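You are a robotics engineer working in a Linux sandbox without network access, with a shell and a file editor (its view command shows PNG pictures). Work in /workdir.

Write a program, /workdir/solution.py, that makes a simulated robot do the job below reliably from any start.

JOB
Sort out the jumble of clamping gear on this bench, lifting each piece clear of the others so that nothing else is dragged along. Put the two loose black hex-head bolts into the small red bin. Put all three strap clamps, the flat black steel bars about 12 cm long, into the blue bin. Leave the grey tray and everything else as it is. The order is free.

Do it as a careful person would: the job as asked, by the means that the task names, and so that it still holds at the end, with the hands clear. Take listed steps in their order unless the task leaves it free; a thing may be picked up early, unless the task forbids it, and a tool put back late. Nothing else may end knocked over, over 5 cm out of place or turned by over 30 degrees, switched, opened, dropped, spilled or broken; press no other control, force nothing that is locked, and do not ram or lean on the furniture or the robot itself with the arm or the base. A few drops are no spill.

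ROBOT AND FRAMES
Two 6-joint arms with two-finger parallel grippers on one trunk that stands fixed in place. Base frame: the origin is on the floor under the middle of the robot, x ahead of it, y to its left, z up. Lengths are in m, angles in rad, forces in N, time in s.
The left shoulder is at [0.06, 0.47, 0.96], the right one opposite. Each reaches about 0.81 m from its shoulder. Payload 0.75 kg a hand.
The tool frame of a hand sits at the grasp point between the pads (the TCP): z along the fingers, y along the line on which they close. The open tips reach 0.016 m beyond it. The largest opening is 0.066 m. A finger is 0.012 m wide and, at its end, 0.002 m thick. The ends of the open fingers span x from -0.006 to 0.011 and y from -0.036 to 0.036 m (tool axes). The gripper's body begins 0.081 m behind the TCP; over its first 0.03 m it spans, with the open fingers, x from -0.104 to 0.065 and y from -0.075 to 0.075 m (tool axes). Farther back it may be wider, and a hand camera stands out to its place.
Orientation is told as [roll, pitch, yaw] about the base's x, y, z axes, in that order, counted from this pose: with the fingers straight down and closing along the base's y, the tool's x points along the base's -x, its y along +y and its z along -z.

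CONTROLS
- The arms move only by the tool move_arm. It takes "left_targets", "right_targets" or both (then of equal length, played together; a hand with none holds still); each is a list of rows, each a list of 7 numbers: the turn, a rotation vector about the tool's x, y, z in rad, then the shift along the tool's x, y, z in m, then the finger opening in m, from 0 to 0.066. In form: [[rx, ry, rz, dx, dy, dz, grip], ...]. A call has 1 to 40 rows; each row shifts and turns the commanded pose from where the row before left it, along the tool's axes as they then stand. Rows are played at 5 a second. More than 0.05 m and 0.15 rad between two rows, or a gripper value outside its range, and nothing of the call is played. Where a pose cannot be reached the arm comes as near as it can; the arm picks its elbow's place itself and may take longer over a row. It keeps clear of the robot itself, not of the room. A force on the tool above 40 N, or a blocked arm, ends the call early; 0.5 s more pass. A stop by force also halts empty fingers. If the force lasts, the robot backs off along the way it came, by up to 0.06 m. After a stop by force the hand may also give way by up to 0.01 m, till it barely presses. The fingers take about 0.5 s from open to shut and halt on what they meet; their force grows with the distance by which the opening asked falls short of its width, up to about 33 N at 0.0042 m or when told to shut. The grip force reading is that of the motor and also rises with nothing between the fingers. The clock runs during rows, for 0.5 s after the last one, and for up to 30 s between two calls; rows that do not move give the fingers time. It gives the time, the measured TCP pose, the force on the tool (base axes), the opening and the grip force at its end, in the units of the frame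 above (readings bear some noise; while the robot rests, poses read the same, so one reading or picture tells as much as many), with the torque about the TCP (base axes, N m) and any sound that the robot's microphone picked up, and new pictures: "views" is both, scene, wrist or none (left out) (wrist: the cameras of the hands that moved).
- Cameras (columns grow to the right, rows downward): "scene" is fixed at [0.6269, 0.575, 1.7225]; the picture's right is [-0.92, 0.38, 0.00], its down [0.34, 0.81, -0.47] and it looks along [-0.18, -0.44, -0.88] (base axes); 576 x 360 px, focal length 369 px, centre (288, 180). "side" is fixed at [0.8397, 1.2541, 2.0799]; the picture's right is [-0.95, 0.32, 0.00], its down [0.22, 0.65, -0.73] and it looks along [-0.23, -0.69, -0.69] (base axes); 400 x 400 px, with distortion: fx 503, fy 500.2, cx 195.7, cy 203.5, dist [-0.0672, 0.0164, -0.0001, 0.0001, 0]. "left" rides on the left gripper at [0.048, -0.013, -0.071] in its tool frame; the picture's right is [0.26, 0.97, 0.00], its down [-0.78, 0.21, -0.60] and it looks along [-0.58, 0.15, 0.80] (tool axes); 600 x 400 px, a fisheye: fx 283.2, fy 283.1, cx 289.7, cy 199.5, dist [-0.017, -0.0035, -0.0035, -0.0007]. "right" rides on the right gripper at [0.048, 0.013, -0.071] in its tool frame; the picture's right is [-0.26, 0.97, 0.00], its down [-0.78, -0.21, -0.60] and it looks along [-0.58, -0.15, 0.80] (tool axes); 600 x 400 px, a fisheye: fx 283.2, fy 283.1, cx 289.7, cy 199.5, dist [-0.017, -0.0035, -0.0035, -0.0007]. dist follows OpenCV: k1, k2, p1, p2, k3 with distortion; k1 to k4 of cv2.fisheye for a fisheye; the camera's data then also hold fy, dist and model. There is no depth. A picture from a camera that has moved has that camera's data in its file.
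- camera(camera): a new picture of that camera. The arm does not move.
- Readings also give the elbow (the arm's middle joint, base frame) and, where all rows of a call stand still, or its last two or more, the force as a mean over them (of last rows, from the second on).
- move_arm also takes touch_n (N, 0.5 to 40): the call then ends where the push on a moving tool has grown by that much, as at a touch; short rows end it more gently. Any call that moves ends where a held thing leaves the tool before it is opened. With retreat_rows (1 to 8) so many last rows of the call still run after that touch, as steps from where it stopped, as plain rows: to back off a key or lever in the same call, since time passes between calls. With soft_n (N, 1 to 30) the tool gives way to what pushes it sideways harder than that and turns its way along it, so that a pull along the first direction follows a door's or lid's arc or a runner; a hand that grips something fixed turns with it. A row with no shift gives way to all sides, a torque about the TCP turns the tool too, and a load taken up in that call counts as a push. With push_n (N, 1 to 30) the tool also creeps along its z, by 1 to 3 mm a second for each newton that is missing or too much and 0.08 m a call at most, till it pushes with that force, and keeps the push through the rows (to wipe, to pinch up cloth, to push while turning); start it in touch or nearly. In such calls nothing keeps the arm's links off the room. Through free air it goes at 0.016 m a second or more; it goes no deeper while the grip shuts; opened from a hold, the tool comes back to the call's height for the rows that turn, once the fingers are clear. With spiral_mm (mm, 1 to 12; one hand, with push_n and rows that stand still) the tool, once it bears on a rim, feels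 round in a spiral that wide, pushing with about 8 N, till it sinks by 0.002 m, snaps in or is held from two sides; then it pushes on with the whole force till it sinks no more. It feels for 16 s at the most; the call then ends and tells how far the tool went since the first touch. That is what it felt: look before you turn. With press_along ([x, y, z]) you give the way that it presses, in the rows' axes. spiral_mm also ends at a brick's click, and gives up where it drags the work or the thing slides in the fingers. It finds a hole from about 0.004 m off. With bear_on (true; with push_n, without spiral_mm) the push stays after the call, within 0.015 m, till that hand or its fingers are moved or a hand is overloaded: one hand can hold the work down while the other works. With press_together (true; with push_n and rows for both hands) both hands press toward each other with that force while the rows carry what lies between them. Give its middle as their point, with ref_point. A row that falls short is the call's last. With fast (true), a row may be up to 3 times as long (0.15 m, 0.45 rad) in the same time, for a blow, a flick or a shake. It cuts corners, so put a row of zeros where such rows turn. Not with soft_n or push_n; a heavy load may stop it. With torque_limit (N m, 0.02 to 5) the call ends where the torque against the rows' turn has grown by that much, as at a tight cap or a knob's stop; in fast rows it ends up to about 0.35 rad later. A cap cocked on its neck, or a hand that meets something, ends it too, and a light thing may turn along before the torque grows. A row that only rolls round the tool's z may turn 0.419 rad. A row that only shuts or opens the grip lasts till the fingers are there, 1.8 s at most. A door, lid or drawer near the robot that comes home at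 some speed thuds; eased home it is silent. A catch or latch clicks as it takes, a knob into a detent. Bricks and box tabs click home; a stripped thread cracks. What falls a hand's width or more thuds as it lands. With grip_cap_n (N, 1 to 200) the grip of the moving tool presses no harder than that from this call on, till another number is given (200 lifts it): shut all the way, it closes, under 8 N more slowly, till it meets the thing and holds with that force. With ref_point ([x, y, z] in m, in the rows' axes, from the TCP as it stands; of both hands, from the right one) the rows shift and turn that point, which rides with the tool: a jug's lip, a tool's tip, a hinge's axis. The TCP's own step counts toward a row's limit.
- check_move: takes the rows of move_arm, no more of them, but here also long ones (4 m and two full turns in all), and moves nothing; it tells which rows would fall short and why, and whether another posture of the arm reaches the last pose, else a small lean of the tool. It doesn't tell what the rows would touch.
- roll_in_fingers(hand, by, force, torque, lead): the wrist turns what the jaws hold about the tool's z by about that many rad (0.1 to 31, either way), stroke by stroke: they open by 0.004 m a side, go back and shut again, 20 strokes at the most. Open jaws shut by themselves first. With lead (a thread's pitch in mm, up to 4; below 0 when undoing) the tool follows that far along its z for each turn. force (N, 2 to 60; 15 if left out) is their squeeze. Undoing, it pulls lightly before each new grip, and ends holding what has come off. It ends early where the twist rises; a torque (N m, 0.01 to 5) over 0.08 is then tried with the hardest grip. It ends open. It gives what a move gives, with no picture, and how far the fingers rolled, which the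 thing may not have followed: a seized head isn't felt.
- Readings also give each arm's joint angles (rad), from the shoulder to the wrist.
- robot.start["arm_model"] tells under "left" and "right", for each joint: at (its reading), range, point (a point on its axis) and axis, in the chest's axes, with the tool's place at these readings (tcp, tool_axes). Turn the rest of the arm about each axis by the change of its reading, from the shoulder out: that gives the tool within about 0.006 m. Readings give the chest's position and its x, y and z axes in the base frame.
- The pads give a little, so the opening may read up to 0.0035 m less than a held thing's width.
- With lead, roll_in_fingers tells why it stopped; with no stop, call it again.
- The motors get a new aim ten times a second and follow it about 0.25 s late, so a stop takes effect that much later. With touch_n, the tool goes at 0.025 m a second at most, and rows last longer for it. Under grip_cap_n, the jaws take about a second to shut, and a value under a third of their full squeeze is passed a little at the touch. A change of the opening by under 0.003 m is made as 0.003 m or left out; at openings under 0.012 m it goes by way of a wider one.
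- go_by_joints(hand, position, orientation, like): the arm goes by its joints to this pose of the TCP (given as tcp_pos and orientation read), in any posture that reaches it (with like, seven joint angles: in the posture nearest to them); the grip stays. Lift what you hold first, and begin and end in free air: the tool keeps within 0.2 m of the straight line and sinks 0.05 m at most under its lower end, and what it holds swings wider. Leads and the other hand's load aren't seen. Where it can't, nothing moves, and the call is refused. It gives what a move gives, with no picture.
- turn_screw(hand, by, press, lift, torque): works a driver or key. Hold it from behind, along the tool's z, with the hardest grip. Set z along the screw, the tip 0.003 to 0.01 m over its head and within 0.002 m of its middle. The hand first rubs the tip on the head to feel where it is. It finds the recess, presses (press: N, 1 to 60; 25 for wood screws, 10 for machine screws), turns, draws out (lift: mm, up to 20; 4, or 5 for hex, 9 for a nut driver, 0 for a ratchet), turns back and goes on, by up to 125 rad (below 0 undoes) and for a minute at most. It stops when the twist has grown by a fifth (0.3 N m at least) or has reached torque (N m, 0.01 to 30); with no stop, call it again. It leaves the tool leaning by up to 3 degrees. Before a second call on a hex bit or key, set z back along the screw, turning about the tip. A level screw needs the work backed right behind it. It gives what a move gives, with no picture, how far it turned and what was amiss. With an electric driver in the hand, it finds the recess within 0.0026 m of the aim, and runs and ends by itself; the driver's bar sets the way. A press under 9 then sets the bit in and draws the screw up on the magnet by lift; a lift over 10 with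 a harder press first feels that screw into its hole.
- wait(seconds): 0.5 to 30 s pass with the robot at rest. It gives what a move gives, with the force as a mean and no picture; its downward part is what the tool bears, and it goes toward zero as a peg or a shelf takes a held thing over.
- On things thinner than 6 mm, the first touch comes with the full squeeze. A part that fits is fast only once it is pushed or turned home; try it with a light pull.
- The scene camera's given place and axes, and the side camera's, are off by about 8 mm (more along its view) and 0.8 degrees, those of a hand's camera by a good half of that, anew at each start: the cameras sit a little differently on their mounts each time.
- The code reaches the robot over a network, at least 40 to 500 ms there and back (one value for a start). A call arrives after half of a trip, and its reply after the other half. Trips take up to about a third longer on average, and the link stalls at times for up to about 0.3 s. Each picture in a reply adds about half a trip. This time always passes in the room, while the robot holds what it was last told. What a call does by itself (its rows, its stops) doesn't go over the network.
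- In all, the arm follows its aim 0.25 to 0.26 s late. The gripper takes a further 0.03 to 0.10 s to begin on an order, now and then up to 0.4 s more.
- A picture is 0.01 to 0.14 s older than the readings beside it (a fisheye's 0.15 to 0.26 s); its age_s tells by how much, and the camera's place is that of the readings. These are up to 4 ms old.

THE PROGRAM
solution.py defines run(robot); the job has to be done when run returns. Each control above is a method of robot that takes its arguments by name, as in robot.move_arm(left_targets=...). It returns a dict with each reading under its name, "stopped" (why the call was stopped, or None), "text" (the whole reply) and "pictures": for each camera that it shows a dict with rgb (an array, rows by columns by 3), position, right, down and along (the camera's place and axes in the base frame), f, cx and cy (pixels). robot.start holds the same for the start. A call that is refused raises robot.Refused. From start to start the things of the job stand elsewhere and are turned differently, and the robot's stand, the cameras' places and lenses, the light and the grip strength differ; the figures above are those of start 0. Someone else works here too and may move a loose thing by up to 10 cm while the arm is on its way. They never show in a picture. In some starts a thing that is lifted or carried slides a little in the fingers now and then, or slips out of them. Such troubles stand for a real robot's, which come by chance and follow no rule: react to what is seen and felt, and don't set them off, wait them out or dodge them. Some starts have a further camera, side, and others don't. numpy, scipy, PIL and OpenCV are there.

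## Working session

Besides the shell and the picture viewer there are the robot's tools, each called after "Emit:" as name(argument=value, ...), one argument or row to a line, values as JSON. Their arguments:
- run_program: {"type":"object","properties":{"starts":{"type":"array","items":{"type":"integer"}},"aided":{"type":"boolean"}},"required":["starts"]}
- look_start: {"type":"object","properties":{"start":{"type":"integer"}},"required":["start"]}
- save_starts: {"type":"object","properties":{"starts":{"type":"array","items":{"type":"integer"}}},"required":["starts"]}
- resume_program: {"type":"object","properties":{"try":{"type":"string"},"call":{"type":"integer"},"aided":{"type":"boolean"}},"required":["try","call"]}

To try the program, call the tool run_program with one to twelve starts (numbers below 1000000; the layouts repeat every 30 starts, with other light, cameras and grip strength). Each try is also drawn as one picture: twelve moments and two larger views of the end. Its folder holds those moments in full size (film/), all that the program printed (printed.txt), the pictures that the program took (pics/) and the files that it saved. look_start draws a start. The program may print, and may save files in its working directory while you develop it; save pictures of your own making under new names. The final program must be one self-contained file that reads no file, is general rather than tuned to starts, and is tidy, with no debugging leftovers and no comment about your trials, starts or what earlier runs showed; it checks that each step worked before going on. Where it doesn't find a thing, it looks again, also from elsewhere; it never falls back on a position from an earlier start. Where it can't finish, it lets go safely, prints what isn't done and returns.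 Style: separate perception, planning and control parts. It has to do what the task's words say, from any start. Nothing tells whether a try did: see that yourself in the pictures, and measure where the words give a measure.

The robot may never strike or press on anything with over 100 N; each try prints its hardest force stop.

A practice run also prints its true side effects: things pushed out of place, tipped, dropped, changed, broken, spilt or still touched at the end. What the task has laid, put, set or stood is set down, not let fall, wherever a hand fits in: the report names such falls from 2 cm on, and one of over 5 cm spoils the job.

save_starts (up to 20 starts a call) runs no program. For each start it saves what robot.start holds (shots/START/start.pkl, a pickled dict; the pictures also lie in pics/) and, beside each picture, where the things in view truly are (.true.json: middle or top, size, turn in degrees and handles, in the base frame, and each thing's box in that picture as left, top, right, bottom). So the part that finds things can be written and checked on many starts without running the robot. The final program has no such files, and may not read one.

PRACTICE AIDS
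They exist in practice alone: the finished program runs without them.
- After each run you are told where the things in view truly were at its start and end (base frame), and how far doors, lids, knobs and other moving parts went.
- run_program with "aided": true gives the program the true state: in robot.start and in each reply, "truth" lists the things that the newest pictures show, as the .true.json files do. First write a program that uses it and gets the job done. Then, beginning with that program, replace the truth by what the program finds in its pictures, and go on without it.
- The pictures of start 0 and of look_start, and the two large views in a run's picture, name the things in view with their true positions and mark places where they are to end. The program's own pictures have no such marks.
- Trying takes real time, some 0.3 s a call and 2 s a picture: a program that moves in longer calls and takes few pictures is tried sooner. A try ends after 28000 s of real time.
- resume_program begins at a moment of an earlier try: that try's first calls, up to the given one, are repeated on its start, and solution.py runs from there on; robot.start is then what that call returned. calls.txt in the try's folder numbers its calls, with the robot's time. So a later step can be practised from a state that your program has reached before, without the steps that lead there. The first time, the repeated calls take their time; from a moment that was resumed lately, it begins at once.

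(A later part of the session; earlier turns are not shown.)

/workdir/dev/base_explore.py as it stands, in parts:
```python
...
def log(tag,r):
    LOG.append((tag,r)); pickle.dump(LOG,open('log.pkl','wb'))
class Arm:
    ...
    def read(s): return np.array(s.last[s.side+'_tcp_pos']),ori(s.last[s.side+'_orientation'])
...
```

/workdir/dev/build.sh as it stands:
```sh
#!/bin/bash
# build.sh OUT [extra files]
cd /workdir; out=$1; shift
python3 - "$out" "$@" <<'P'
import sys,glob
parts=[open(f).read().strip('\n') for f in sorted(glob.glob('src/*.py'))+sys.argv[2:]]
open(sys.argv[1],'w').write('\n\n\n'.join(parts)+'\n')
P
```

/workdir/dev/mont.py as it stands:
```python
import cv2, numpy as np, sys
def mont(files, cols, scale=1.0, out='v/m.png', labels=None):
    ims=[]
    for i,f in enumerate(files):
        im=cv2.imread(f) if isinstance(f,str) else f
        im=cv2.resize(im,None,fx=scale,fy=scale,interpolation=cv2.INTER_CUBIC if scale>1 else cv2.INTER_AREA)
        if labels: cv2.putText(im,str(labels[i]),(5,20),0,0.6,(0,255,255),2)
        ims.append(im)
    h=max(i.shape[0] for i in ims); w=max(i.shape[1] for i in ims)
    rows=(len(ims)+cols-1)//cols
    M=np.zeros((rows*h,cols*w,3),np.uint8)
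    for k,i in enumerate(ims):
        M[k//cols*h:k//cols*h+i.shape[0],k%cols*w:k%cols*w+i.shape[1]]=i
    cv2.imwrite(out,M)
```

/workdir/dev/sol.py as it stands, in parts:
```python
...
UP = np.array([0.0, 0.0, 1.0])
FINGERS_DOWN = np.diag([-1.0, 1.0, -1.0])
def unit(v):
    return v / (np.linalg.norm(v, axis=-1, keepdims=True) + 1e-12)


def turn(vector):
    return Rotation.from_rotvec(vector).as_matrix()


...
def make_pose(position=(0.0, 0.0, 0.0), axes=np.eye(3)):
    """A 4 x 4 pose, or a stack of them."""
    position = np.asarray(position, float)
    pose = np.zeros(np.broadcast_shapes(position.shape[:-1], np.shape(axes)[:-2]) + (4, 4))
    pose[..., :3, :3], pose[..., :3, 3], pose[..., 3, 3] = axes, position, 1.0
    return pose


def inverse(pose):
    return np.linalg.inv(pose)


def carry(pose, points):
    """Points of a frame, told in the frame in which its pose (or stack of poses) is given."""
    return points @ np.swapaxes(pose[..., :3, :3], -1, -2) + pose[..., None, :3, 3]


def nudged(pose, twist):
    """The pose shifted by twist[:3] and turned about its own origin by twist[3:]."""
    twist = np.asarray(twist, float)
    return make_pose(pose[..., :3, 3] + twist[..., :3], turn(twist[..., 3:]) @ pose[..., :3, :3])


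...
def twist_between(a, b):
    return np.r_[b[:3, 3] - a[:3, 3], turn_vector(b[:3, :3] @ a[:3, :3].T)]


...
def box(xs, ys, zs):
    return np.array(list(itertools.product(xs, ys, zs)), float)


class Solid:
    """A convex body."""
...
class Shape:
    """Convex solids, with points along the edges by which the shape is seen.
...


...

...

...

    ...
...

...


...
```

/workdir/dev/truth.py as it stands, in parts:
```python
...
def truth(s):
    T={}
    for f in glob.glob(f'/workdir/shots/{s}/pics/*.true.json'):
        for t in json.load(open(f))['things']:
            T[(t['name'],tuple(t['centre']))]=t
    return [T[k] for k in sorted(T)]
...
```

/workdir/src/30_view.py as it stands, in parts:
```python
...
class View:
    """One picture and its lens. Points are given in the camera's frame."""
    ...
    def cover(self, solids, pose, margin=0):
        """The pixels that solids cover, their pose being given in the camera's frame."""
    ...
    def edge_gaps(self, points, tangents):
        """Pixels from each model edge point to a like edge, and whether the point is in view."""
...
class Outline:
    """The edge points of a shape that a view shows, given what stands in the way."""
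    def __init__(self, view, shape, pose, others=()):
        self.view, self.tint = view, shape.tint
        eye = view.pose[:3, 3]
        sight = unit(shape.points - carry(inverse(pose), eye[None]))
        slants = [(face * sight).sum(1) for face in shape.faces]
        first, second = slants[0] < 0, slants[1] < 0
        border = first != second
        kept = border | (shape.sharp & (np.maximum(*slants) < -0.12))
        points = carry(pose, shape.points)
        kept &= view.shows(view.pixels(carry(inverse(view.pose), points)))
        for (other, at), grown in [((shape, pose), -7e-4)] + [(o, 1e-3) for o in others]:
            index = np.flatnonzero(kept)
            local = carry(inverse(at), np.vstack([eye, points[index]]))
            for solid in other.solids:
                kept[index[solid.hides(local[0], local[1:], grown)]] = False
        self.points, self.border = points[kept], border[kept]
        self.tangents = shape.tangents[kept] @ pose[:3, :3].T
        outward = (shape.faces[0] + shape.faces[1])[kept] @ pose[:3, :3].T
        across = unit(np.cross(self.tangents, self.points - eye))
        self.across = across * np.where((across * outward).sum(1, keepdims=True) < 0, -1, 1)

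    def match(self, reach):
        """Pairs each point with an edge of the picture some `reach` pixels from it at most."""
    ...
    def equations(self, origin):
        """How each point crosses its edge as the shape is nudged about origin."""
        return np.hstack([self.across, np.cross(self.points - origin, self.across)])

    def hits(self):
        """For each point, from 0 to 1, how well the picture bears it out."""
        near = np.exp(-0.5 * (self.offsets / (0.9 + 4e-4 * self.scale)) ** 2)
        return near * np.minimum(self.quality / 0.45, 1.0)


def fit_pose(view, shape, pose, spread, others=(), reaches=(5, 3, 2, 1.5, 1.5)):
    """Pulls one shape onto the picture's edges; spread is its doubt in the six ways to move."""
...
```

View /workdir/v/a.png

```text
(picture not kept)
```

```bash
cd /workdir
cat > src/20_models.py <<'E'
# --------------------------------------------------------------------------------------
# Shapes of the things and of the hand
# --------------------------------------------------------------------------------------

BENCH_TOP = 0.776
BENCH_HALF = (0.28, 0.45)
WALL = 0.006
FLOOR = 0.003
FULL_OPENING = 0.066


def prism(profile, ys):
    """The corners of a profile in the x-z plane, drawn out along y."""
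    return [(x, y, z) for x, z in profile for y in ys]


def ring(radius, count, phase=0.0):
    angles = phase + np.arange(count) * 2 * np.pi / count
    return radius * np.c_[np.cos(angles), np.sin(angles)]


def rectangle(half_x, half_y):
    """Each side's two ends and its outward normal, at height zero."""
    corners = np.array([(1, -1, 0), (1, 1, 0), (-1, 1, 0), (-1, -1, 0)]) * [half_x, half_y, 0]
    return [(a, b, unit(a + b)) for a, b in zip(corners, np.roll(corners, -1, 0))]


def bench_shape():
    """The slotted top, with its origin in the middle of its surface."""
    half_x, half_y = BENCH_HALF
    edges = [(a, b, UP, UP) for a, b, _ in rectangle(half_x, half_y)]
    for slot, side in itertools.product((-0.14, 0.0, 0.14), (-1, 1)):
        x = slot + side * 0.007
        edges.append(((x, -half_y, 0), (x, half_y, 0), UP, (side * 0.05, 0, -1)))
    return Shape([], 0.02, "dark", edges)


def bin_shape(length, width, height, tint):
    """An open box, with its origin under the middle of its floor."""
    x, y, top = length / 2, width / 2, height * UP
    solids, edges = [box((-x + WALL, x - WALL), (-y + WALL, y - WALL), (0, FLOOR))], []
    for (a, b, out), (c, d, _), (e, f, _) in zip(
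            *(rectangle(x - inset, y - inset) for inset in (0, WALL, WALL / 2))):
        solids.append([p + lift for p in (c, d) for lift in (0, top)] + [e, f, a + top, b + top])
        back = unit(a - b)
        edges += [(a + top, b + top, UP, out), (c + top, d + top, UP, UP), (e, f, out, -UP),
                  (e, e + top, out, back), (c + FLOOR * UP, d + FLOOR * UP, -out, -out)]
    shape = Shape(solids, length / 22, tint, edges)
    shape.half, shape.height = np.array([x, y]), height
    return shape


def beam_shape():
    """A tapping arm's white beam, along x, with its origin at the foot of its column."""
    stations = [(-0.05, 0.015, 0.36), (-0.035, 0.036, 0.36), (0.0, 0.047, 0.365),
                (0.06, 0.046, 0.399), (0.42, 0.044, 0.399), (0.56, 0.039, 0.374),
                (0.588, 0.027, 0.374), (0.598, 0.01, 0.374)]
    corners = [(x, side * y, z) for x, y, top in stations for side in (-1, 1) for z in (0.241, top)]
    edges = list(Solid(corners).edges())
    face = np.array([0.0, -1.0, 0.0])
    screen = prism([(0.063, 0.285), (0.266, 0.285), (0.266, 0.39), (0.063, 0.39)], [-0.048])
    edges += [(a, b, face, face) for a, b in zip(screen, np.roll(screen, -1, 0))]
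    return Shape([corners], 0.025, "light", edges)


def clamp_shape():
    """A strap clamp standing on its straight edge, nose along x, about its centre of mass."""
    profile = np.array([(-0.062, 0.0), (0.062, 0.0), (0.062, 0.022), (0.033, 0.033),
                        (-0.02, 0.04), (-0.062, 0.034)]) - (-0.0025, 0.0175)
    return Shape([prism(profile, (-0.009, 0.009))], 0.005, "dark")


def bolt_shape():
    """A hex-head bolt pointing along x, about its centre of mass."""
    head = [(x, y, z) for x in (-0.024, -0.012) for y, z in ring(0.0138, 6)]
    shank = [(x, y, z) for x in (-0.0125, 0.038) for y, z in ring(0.0078, 10)]
    return Shape([head, shank], 0.004, "dark")


def finger_shape(opening):
    """Both fingers in the tool's frame, as the hand's camera sees them."""
    solids, edges = [], []
    for side in (-1, 1):
        def at(*points):
            return (np.array(points) * 1e-3 + (0, opening / 2, 0)) * (1, side, 1)

        tip_top, tip_low, tip_back = (8.3, 0.1, 15.7), (-1.2, -0.3, 14.8), (7.8, 1.6, 17.1)
        knee, knee_back, heel = (18.4, 6.1, -38.6), (19, 24.8, -38), (-24.5, 6.2, -49.9)
        window = (2, 1.7, -2.2)
        face = (0, -side, -0.1)
        edges += [(*at(tip_top, tip_low), face, (0, 0, 1)),
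                  (*at(tip_low, heel), face, (-1, 0, 0.3)),
                  (*at(tip_back, knee_back), (1, 0, 0), (0, side, 0.4)),
                  (*at(tip_top, knee), face, face),
                  (*at(window, (10.6, 6.1, -45.5)), face, face),
                  (*at(window, (-17.2, 6.9, -56.3)), face, face)]
        shoulder = [(19, -39), (27, -47), (28, -55), (24, -62), (-28, -62), (-26, -50)]
        solids += [at(tip_top, tip_low, tip_back, knee, knee_back, heel, (-24, 28, -50)),
                   at(*prism(shoulder, (6, 31))),
                   at(*box((-28, 23), (7, 40), (-62, -90)))]
    return Shape(solids, 0.003, "dark", edges)


BENCH, BEAM, CLAMP, BOLT = bench_shape(), beam_shape(), clamp_shape(), bolt_shape()
TRAY = bin_shape(0.252, 0.182, 0.035, None)
RED_BIN = bin_shape(0.132, 0.102, 0.060, "red")
BLUE_BIN = bin_shape(0.212, 0.157, 0.072, "blue")
E
cat > src/40_estimate.py <<'E'
# --------------------------------------------------------------------------------------
# Perception: one joint estimate of where cameras and things are
# --------------------------------------------------------------------------------------

def spread_of(shift, angle):
    return np.array([shift] * 3 + [angle] * 3)


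def level_spread(shift, angle):
    """The doubt of a thing that rests on a level face."""
    return np.array([shift, shift, 1e-4, 1e-3, 1e-3, angle])


class Thing:
    def __init__(self, name, shape=None, pose=None):
        self.name, self.shape, self.pose = name, shape, pose


class Estimate:
    """A Kalman filter over the poses of things and cameras, fed with edges."""

    def __init__(self):
        self.slots, self.covariance = {}, np.zeros((0, 0))

    def place(self, thing, pose, spread):
        """Sets a thing's pose anew and forgets what was known of it."""
        if thing not in self.slots:
            self.slots[thing] = slice(len(self.covariance), len(self.covariance) + 6)
            self.covariance = np.pad(self.covariance, (0, 6))
        self.covariance[self.slots[thing]] = self.covariance[:, self.slots[thing]] = 0
        thing.pose = pose
        self.loosen(thing, spread)

    def loosen(self, thing, spread):
        self.covariance[self.slots[thing], self.slots[thing]] += np.diag(np.square(spread))

    def doubt(self, thing):
        return self.covariance[self.slots[thing], self.slots[thing]]

    def aim(self, view, carrier, mount, outlines):
        """Searches the doubt of the camera's carrier for the pose that explains most edges."""
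        points = np.vstack([o.points for o in outlines])
        tangents = np.vstack([o.tangents for o in outlines])
        if len(points) < 30:
            return carrier.pose
        random = np.random.default_rng(0)
        chosen = random.permutation(len(points))[:160]
        root = np.linalg.cholesky(self.doubt(carrier))
        draws = np.vstack([np.zeros(6), 1.2 * random.normal(size=(2500, 6))])
        for tolerance, scatter in ((5.0, 0.45), (3.5, 0.22), (2.5, 0.1), (2.0, 0.0)):
            poses = nudged(carrier.pose, draws @ root.T)
            to_camera = inverse(poses @ mount)
            gaps, shown = view.edge_gaps(carry(to_camera, points[chosen]),
                                         tangents[chosen] @ to_camera[:, :3, :3].swapaxes(1, 2))
            scores = np.where(shown, np.exp(-0.5 * (gaps / tolerance) ** 2), 0.3).mean(1)
            order = np.argsort(0.002 * (draws ** 2).sum(1) - scores)[:25]
            parents = draws[order]
            draws = np.vstack([parents, parents.repeat(30, 0) + scatter * random.normal(size=(750, 6))])
        return poses[order[0]]

    def absorb(self, view, carrier, mount, first_guess, things, blockers):
        """Fits the camera and the things together to one picture."""
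        before = {thing: thing.pose for thing in self.slots if thing.pose is not None}
        size = len(self.covariance)
        change = np.zeros(size)
        change[self.slots[carrier]] = twist_between(carrier.pose, first_guess)
        carrier.pose = first_guess
        for reach in (4, 3, 2, 1.5, 1.5) if view.fisheye else (2.5, 1.5, 1.2, 1.2):
            view.pose = carrier.pose @ mount
            firmness, pull = np.zeros((size, size)), np.zeros(size)
            for thing in things:
                outline = outline_of(view, thing, blockers).match(reach)
                rows = np.zeros((len(outline.points), size))
                rows[:, self.slots[thing]] = outline.equations(thing.pose[:3, 3])
                rows[:, self.slots[carrier]] = -outline.equations(carrier.pose[:3, 3])
                weighted = rows.T * outline.weights / 3
                firmness += weighted @ rows
                pull += weighted @ (outline.offsets / outline.scale)
            covariance = np.linalg.solve(np.eye(size) + self.covariance @ firmness, self.covariance)
            change = covariance @ (pull + firmness @ change)
            for thing, pose in before.items():
                thing.pose = nudged(pose, change[self.slots[thing]])
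        self.covariance = (covariance + covariance.T) / 2
        view.pose = carrier.pose @ mount


def outline_of(view, thing, blockers):
    others = [(b.shape, b.pose) for b in blockers if b is not thing]
    return Outline(view, thing.shape, thing.pose, others)


def find_mount(view, nominal, opening):
    """Where a hand's camera truly sits on the tool, from where it shows the fingers."""
    fingers = finger_shape(opening)
    view.pose = nominal
    outline = Outline(view, fingers, np.eye(4))
    steps = np.linspace(-0.016, 0.016, 19)
    shifts, to_camera = box(steps, steps, steps), inverse(nominal)
    gaps, shown = view.edge_gaps(carry(to_camera, outline.points[::3] + shifts[:, None]),
                                 outline.tangents[::3] @ to_camera[:3, :3].T)
    scores = (np.exp(-0.5 * (gaps / 3.5) ** 2) * shown).mean(1) - 200 * (shifts ** 2).sum(1)
    fits = [fit_pose(view, fingers, make_pose(shifts[i]), spread_of(0.004, 0.006))
            for i in np.argsort(-scores)[:5]]
    pose, outline = max(fits, key=lambda fit: fit[1].hits().sum())
    return inverse(pose) @ nominal, outline.hits().mean()
E
python3 - <<'E'
s=open('/workdir/src/30_view.py').read()
s=s.replace("[((shape, pose), -4e-4)]","[((shape, pose), -7e-4)]")
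open('/workdir/src/30_view.py','w').write(s)
E
dev/build.sh dev/sol.py
cat > dev/tools.py <<'E'
import sys; sys.path.insert(0,'/workdir/dev')
from mont import *; from truth import *; from sol import *
def true_pose(t):
    n=t['name']; c=np.array(t['centre']); R=turn([0,0,np.radians(t.get('yaw',0))])
    if 'tray' in n: return TRAY,make_pose([*c[:2],BENCH_TOP],R)
    if n=='reject bin': return RED_BIN,make_pose([*c[:2],BENCH_TOP],R@turn([0,0,np.pi/2]))
    if n=='parts bin': return BLUE_BIN,make_pose([*c[:2],BENCH_TOP],R@turn([0,0,np.pi/2]))
    if 'strap' in n: return CLAMP,make_pose(c+R@[-.0025,.001,-.0025],R)
    if 'bolt' in n: return BOLT,make_pose(c+R@[-.007,0,-.001],R@turn([0,.08,0]))
    return None,None
def true_things(T):
    out=[]
    for t in T:
        sh,p=true_pose(t)
        if sh is not None: out.append(Thing(t['name'],sh,p))
        if sh is TRAY:
            c=p[:3,3]; out.append(Thing('bench',BENCH,make_pose(c+[.175,0,0])))
            out.append(Thing('beam',BEAM,make_pose(c+[.385,.39,0],turn([0,0,np.arctan2(-.487,-.276)]))))
    return out
def draw(view,things,k=1.5,blockers=None):
    im=cv2.resize(view.rgb[...,::-1],None,fx=k,fy=k,interpolation=cv2.INTER_CUBIC)
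    cs,_=cv2.findContours(view.clear.astype(np.uint8),cv2.RETR_LIST,cv2.CHAIN_APPROX_SIMPLE)
    cv2.polylines(im,[((c+.5)*k).astype(np.int32) for c in cs],True,(255,255,0),1)
    for t in things:
        o=outline_of(view,t,blockers or things).match(1.5)
        for p,h in zip(o.pixels,o.hits()): cv2.circle(im,tuple(((p+.5)*k-.5).round().astype(int)),1,(0,255,0) if h>.5 else (255,0,255),-1)
    return im
def read_pose(r,side): return make_pose(r[side+'_tcp_pos'],Rotation.from_euler('xyz',r[side+'_orientation']).as_matrix()@FINGERS_DOWN)
E
cat > dev/t1.py <<'E'
from tools import *
import time
L=pickle.load(open('/workdir/runs/003_start0/log.pkl','rb'))
things=true_things(truth(0)); E=Estimate()
for t in things: E.place(t,t.pose,level_spread(.0002,.001) if t.name not in('bench','beam') else level_spread(.003,.001))
side='left'; hand=Thing('left'); d=L[0][1]; v=View(d['pictures'][side]); rp=read_pose(d,side)
mount,q=find_mount(v,inverse(rp)@v.given_pose,.0659); print(q,mount[:3,3])
E.place(hand,rp,spread_of(.006,.05)); views=[]; ims=[]
for tag,r in L:
    if 't' in r:
        last=r; new=read_pose(r,side); hand.pose=nudged(new,twist_between(rp,hand.pose)); rp=new
    if side in r['pictures']:
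        t0=time.time(); E.loosen(hand,spread_of(.003,.02))
        v=View(r['pictures'][side]); v.clear=v.lens_area&~v.cover(finger_shape(last['left_gripper_width']).solids,inverse(mount),4); v.pose=hand.pose@mount
        g=E.aim(v,hand,mount,[outline_of(v,t,things) for t in things]); E.absorb(v,hand,mount,g,things,things)
        tw=twist_between(rp,hand.pose); h=np.concatenate([outline_of(v,t,things).match(1.5).hits() for t in things])
        print(len(views),(tw[:3]*1e3).round(1),np.degrees(tw[3:]).round(1),'tool',np.degrees(rp[:3,:3].T@tw[3:]).round(1),np.round(last['left_joint angles'],2),len(h),h.mean().round(2),round(time.time()-t0,2))
        views.append(v); ims.append(draw(v,things))
print([(t.name,t.pose[:3,3].round(4)) for t in things if t.name in('bench','beam')])
mont([ims[i] for i in (0,1,3,4,8,11)],2,1,'/workdir/v/a.png')
pickle.dump([(v.rgb,v.pose) for v in views],open('/workdir/dev/views0.pkl','wb'))
E
python3 dev/t1.py
```

```text
0.9324722332413424 [ 0.04714835 -0.01257674 -0.06833876]
0 [-0.3  0.1 -0.3] [ 0.6 -2.   1.6] tool [-0.6 -1.9 -1.6] [0.88 0.16 0.   1.45 0.   1.54 0.88] 761 0.58 0.39
1 [-0.5 -3.2 -2.8] [ 0.3 -2.4  1.5] tool [-0.3 -2.4 -1.4] [ 0.97  0.67  0.    0.99 -0.    1.48  0.97] 670 0.6 0.41
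2 [-1.  -4.  -2.9] [ 0.5 -2.4  1. ] tool [-0.5 -2.4 -1. ] [0.94 0.78 0.   1.01 0.   1.35 0.95] 511 0.61 0.38
3 [ 1.8 -2.3 -2. ] [ 0.7 -2.1  1.5] tool [-0.7 -2.1 -1.5] [ 1.    1.18  0.    0.26 -0.    1.7   1.  ] 517 0.61 0.32
4 [ 1.9 -4.   0.5] [ 0.9 -1.9  1.3] tool [-1.7 -1.2 -1.4] [0.87 0.74 0.   1.15 0.   1.28 0.38] 435 0.58 0.33
5 [ 1.3 -3.4 -1.6] [ 1.1 -1.2  0.6] tool [-1.2  1.1 -0.7] [ 0.69  0.55  0.    1.44  0.    1.17 -0.88] 523 0.6 0.37
6 [ 0.3 -6.4 -0.4] [ 1.7 -1.8  0.5] tool [-1.8  1.7 -0.6] [ 0.58  0.54  0.    1.54  0.    1.09 -0.99] 466 0.59 0.37
7 [-0.5 -5.6 -2.4] [ 1.5 -2.2  1.5] tool [-1.5 -2.2 -1.5] [0.81 0.8  0.   0.93 0.01 1.4  0.81] 531 0.63 0.38
8 [ 0.5 -4.8 -3.8] [ 1.6 -1.5  2. ] tool [ 1.4 -1.7 -1.9] [0.88 1.16 0.   0.28 0.   1.7  2.39] 346 0.63 0.33
9 [ 0.9 -4.7 -4.1] [ 1.7 -1.2  2.1] tool [ 1.1 -1.7 -2.1] [0.88 1.16 0.   0.28 0.   1.7  2.39] 337 0.65 0.35
10 [-0.6 -3.2 -2.5] [ 1.3 -1.9  1. ] tool [-1.4 -1.8 -1.1] [0.71 0.64 0.   1.25 0.   1.28 0.66] 354 0.63 0.39
11 [-0.4 -2.5 -2.5] [ 1.  -1.8  1. ] tool [-1.7  1.1 -1. ] [ 0.66  0.64  0.    1.24  0.    1.28 -0.97] 623 0.58 0.36
12 [-2.4 -6.1 -1.8] [ 1.4 -1.9  0.8] tool [ 1.2  2.1 -0.8] [ 0.57  0.81  0.    0.97  0.01  1.36 -2.49] 284 0.64 0.33
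13 [ 0.9 -4.3 -3.9] [ 1.8 -1.2  0.9] tool [-1.8 -1.1 -0.9] [0.17 0.66 0.   1.12 0.01 1.37 0.1 ] 154 0.61 0.3
14 [ 1.4 -3.8 -5.6] [ 1.9 -1.3  1.3] tool [-1.9 -1.2 -1.3] [0.16 0.92 0.   0.65 0.02 1.58 0.1 ] 111 0.73 0.23
15 [ 1.9 -3.4 -5.7] [ 1.7 -1.2  1.3] tool [-1.8 -1.2 -1.3] [0.16 0.92 0.   0.64 0.02 1.58 0.1 ] 100 0.72 0.3
16 [ 0.4 -4.  -8.9] [ 1.9 -1.3  1.5] tool [-2.  -1.2 -1.4] [0.15 0.92 0.   0.64 0.02 1.58 0.1 ] 81 0.68 0.28
17 [  0.2  -3.4 -10. ] [ 1.7 -1.7  1.3] tool [-1.7 -1.6 -1.2] [0.15 0.92 0.   0.64 0.02 1.58 0.1 ] 78 0.83 0.28
[('bench', array([ 0.6286, -0.0076,  0.776 ])), ('beam', array([0.84 , 0.38 , 0.776]))]
```

View /workdir/v/a.png

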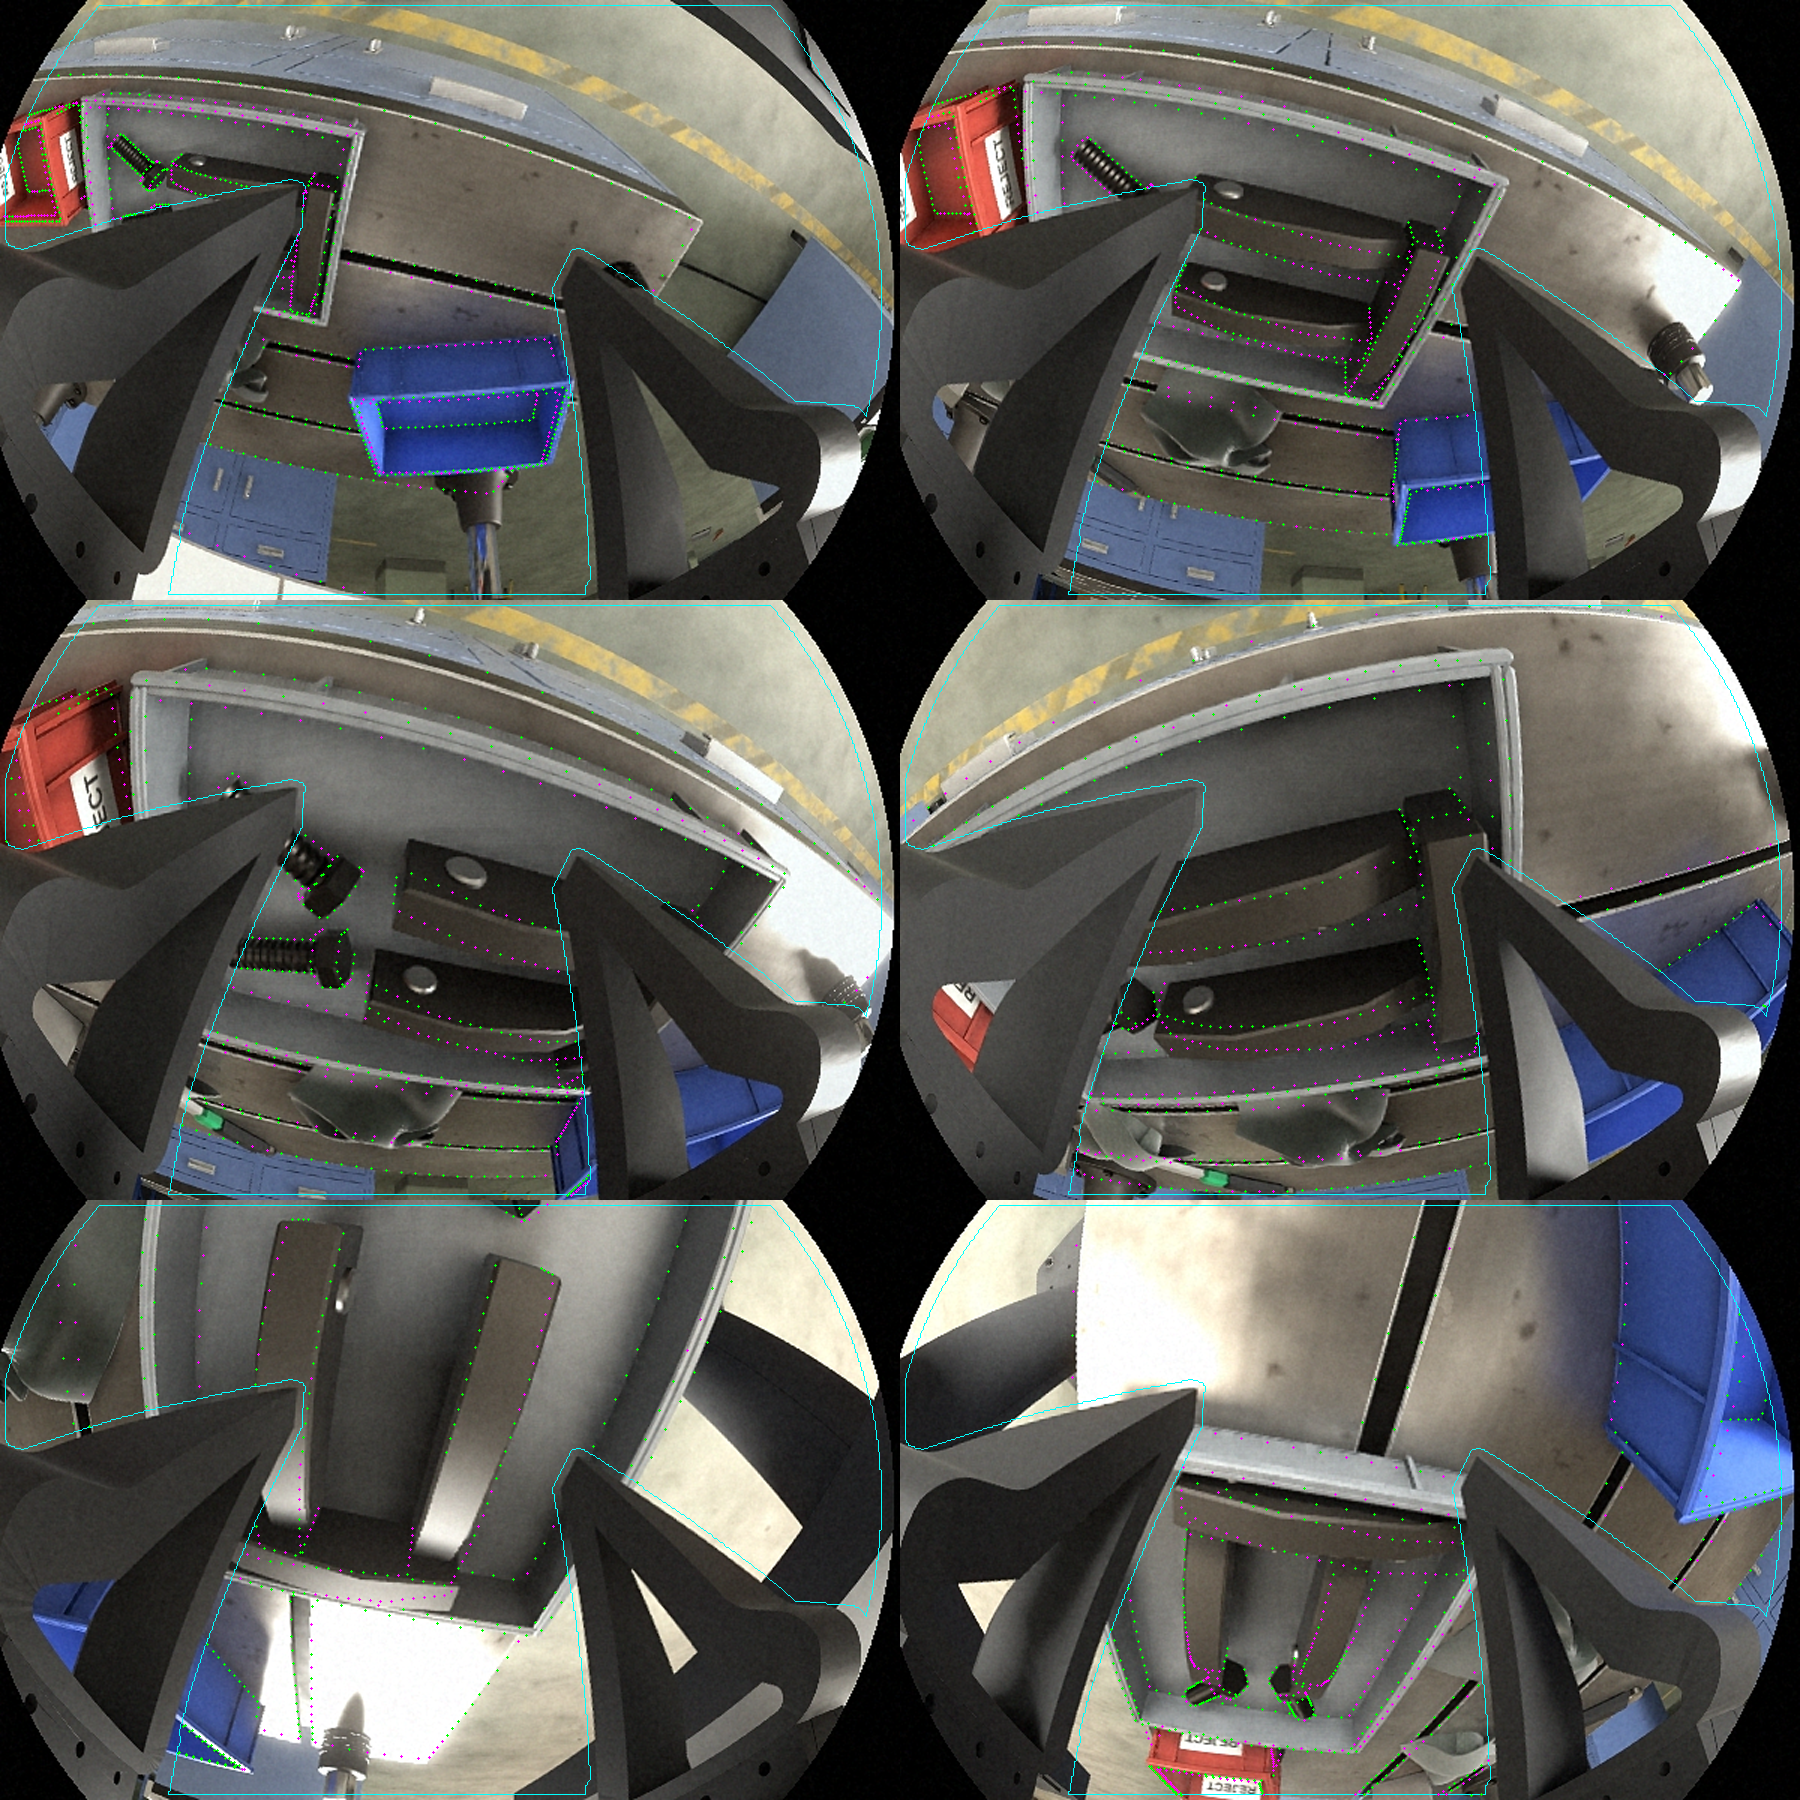

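```bash
cd /workdir
sed -i 's/make_pose(c+R@\[-.0025,.001,-.0025\],R)/make_pose(c+R@[.0025,.001,-.0025],R@turn([0,0,np.pi]))/' dev/tools.py
cat > dev/t2.py <<'E'
exec(open('/workdir/dev/t1.py').read().replace("print(len(views)","(len(views)").replace('mont([','(['))
from scipy.spatial import cKDTree
import sol
par=dict(x0=-.062,x1=.062,hh=.034,pu=-.02,ph=.04,su=.033,sh=.033,nh=.022,nu=.061,b0=0,b1=0,y0=-.009,y1=.009,
 h0=-.024,h1=-.012,hr=.0138,sr=.0078,s1=.038,bz=0,bp=0,slot=.007,sp=.14,bx=.28,by=.45,ox=0,oy=0)
for n,(l,w,h) in dict(T=(.252,.182,.035),R=(.132,.102,.06),B=(.212,.157,.072)).items(): par.update({n+'o':0,n+'h':h,n+'w':.006,n+'e':.003,n+'f':.003,n+'i':.006})
def shapes(p):
    S={}
    pr=np.array([(p['x0'],p['b0']),(p['x1'],p['b1']),(p['nu'],p['nh']),(p['su'],p['sh']),(p['pu'],p['ph']),(p['x0'],p['hh'])])-(-.0025,.0175)
    S['strap clamp']=Shape([prism(pr,(p['y0'],p['y1']))],.005,'dark')
    f=lambda P:np.array(P)@turn([0,p['bp']*30,0]).T+[0,0,p['bz']]
    S['long hex bolt']=Shape([f([(x,y,z) for x in (p['h0'],p['h1']) for y,z in ring(p['hr'],6)]),f([(x,y,z) for x in (p['h1']-.0005,p['s1']) for y,z in ring(p['sr'],10)])],.004,'dark')
    o=np.array([p['ox'],p['oy'],0]); ed=[(a+o,b+o,UP,UP) for a,b,_ in rectangle(p['bx'],p['by'])]
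    for slot,side in itertools.product((-1,0,1),(-1,1)):
        x=slot*p['sp']+side*p['slot']; ed.append((o+(x,-.45,0),o+(x,.45,0),UP,(side*.05,0,-1)))
    S['bench']=Shape([],.02,'dark',ed)
    for n,name,l,w,tint in (('T','report tray',.252,.182,None),('R','reject bin',.132,.102,'red'),('B','parts bin',.212,.157,'blue')):
        x,y,top=l/2,w/2,p[n+'h']*UP; so=[box((-x+.006,x-.006),(-y+.006,y-.006),(-.002,p[n+'f']))]; ed=[]
        for (a,b,out),(c,d,_),(e,f_,_),(g,h,_) in zip(*(rectangle(x-i,y-i) for i in (p[n+'o'],p[n+'w'],p[n+'e'],p[n+'i']))):
            so.append([g,h,c+top,d+top,e,f_,a+top,b+top]); ed+=[(a+top,b+top,UP,out),(c+top,d+top,UP,UP),(e,f_,out,-UP),(e,e+top,out,unit(a-b)),(g+p[n+'f']*UP,h+p[n+'f']*UP,-out,-out)]
        S[name]=Shape(so,l/22,tint,ed)
    return S
views=views[:15]; keys=list(par); n=len(keys); par0=dict(par)
for it,reach in enumerate((5,4,3,3,2,2,1.5,1.5)):
    S=shapes(par); D={k:np.zeros((len(s.points),3,n)) for k,s in S.items()}
    for j,k in enumerate(keys):
        for name,s in shapes({**par,k:par[k]+1e-6}).items():
            dd,i=cKDTree(s.points).query(S[name].points); D[name][:,:,j]=(s.points[i]-S[name].points)/1e-6*(dd<1e-5)[:,None]
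    for t in things:
        if t.name in S: t.shape=S[t.name]
    N=n+6*len(views); H=np.diag([1/.003**2]*n+[1/.01**2]*(N-n)); g=np.zeros(N); g[:n]=[(par0[k]-par[k])/.003**2 for k in keys]; hs={}
    for vi,v in enumerate(views):
        for t in things:
            if t.name not in S: continue
            o=outline_of(v,t,things).match(reach); i=cKDTree(carry(t.pose,t.shape.points)).query(o.points)[1]
            J=np.zeros((len(i),N)); J[:,:n]=np.einsum('ij,ijk->ik',o.across@t.pose[:3,:3],D[t.name][i]); J[:,n+6*vi:n+6*vi+6]=-o.equations(v.pose[:3,3])
            H+=(J.T*o.weights)@J; g+=(J.T*o.weights)@(o.offsets/o.scale); hs.setdefault(t.name,[]).extend(o.hits())
    x=np.linalg.solve(H,g)
    for j,k in enumerate(keys): par[k]+=x[j]
    for vi,v in enumerate(views): v.pose=nudged(v.pose,x[n+6*vi:n+6*vi+6])
print({k:round(float(np.mean(h)),2) for k,h in hs.items()}); print({k:round(float(v*1e3),1) for k,v in par.items()})
mont([draw(views[i],things) for i in (3,8)],2,1,'/workdir/v/a.png')
E
cd dev; python3 t2.py
```

```text
0.9324722332413424 [ 0.04714835 -0.01257674 -0.06833876]
[('bench', array([ 0.6312, -0.0068,  0.776 ])), ('beam', array([0.8399, 0.3801, 0.776 ]))]
{'long hex bolt': 0.88, 'parts bin': 0.84, 'reject bin': 0.75, 'report tray': 0.89, 'bench': 0.77, 'strap clamp': 0.76}
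{'x0': -62.1, 'x1': 60.3, 'hh': 33.8, 'pu': -19.4, 'ph': 39.5, 'su': 33.5, 'sh': 33.9, 'nh': 22.5, 'nu': 61.4, 'b0': -0.0, 'b1': 0.1, 'y0': -8.7, 'y1': 11.3, 'h0': -23.0, 'h1': -13.4, 'hr': 13.1, 'sr': 7.3, 's1': 36.6, 'bz': 0.8, 'bp': -0.1, 'slot': 5.6, 'sp': 139.2, 'bx': 279.2, 'by': 453.5, 'ox': -2.3, 'oy': 3.5, 'To': -3.7, 'Th': 35.1, 'Tw': 3.6, 'Te': 1.2, 'Tf': 4.7, 'Ti': 3.7, 'Ro': 2.2, 'Rh': 60.5, 'Rw': 2.3, 'Re': -0.0, 'Rf': 4.8, 'Ri': 7.9, 'Bo': -4.5, 'Bh': 72.0, 'Bw': 3.2, 'Be': 1.4, 'Bf': 2.6, 'Bi': 2.7}
```

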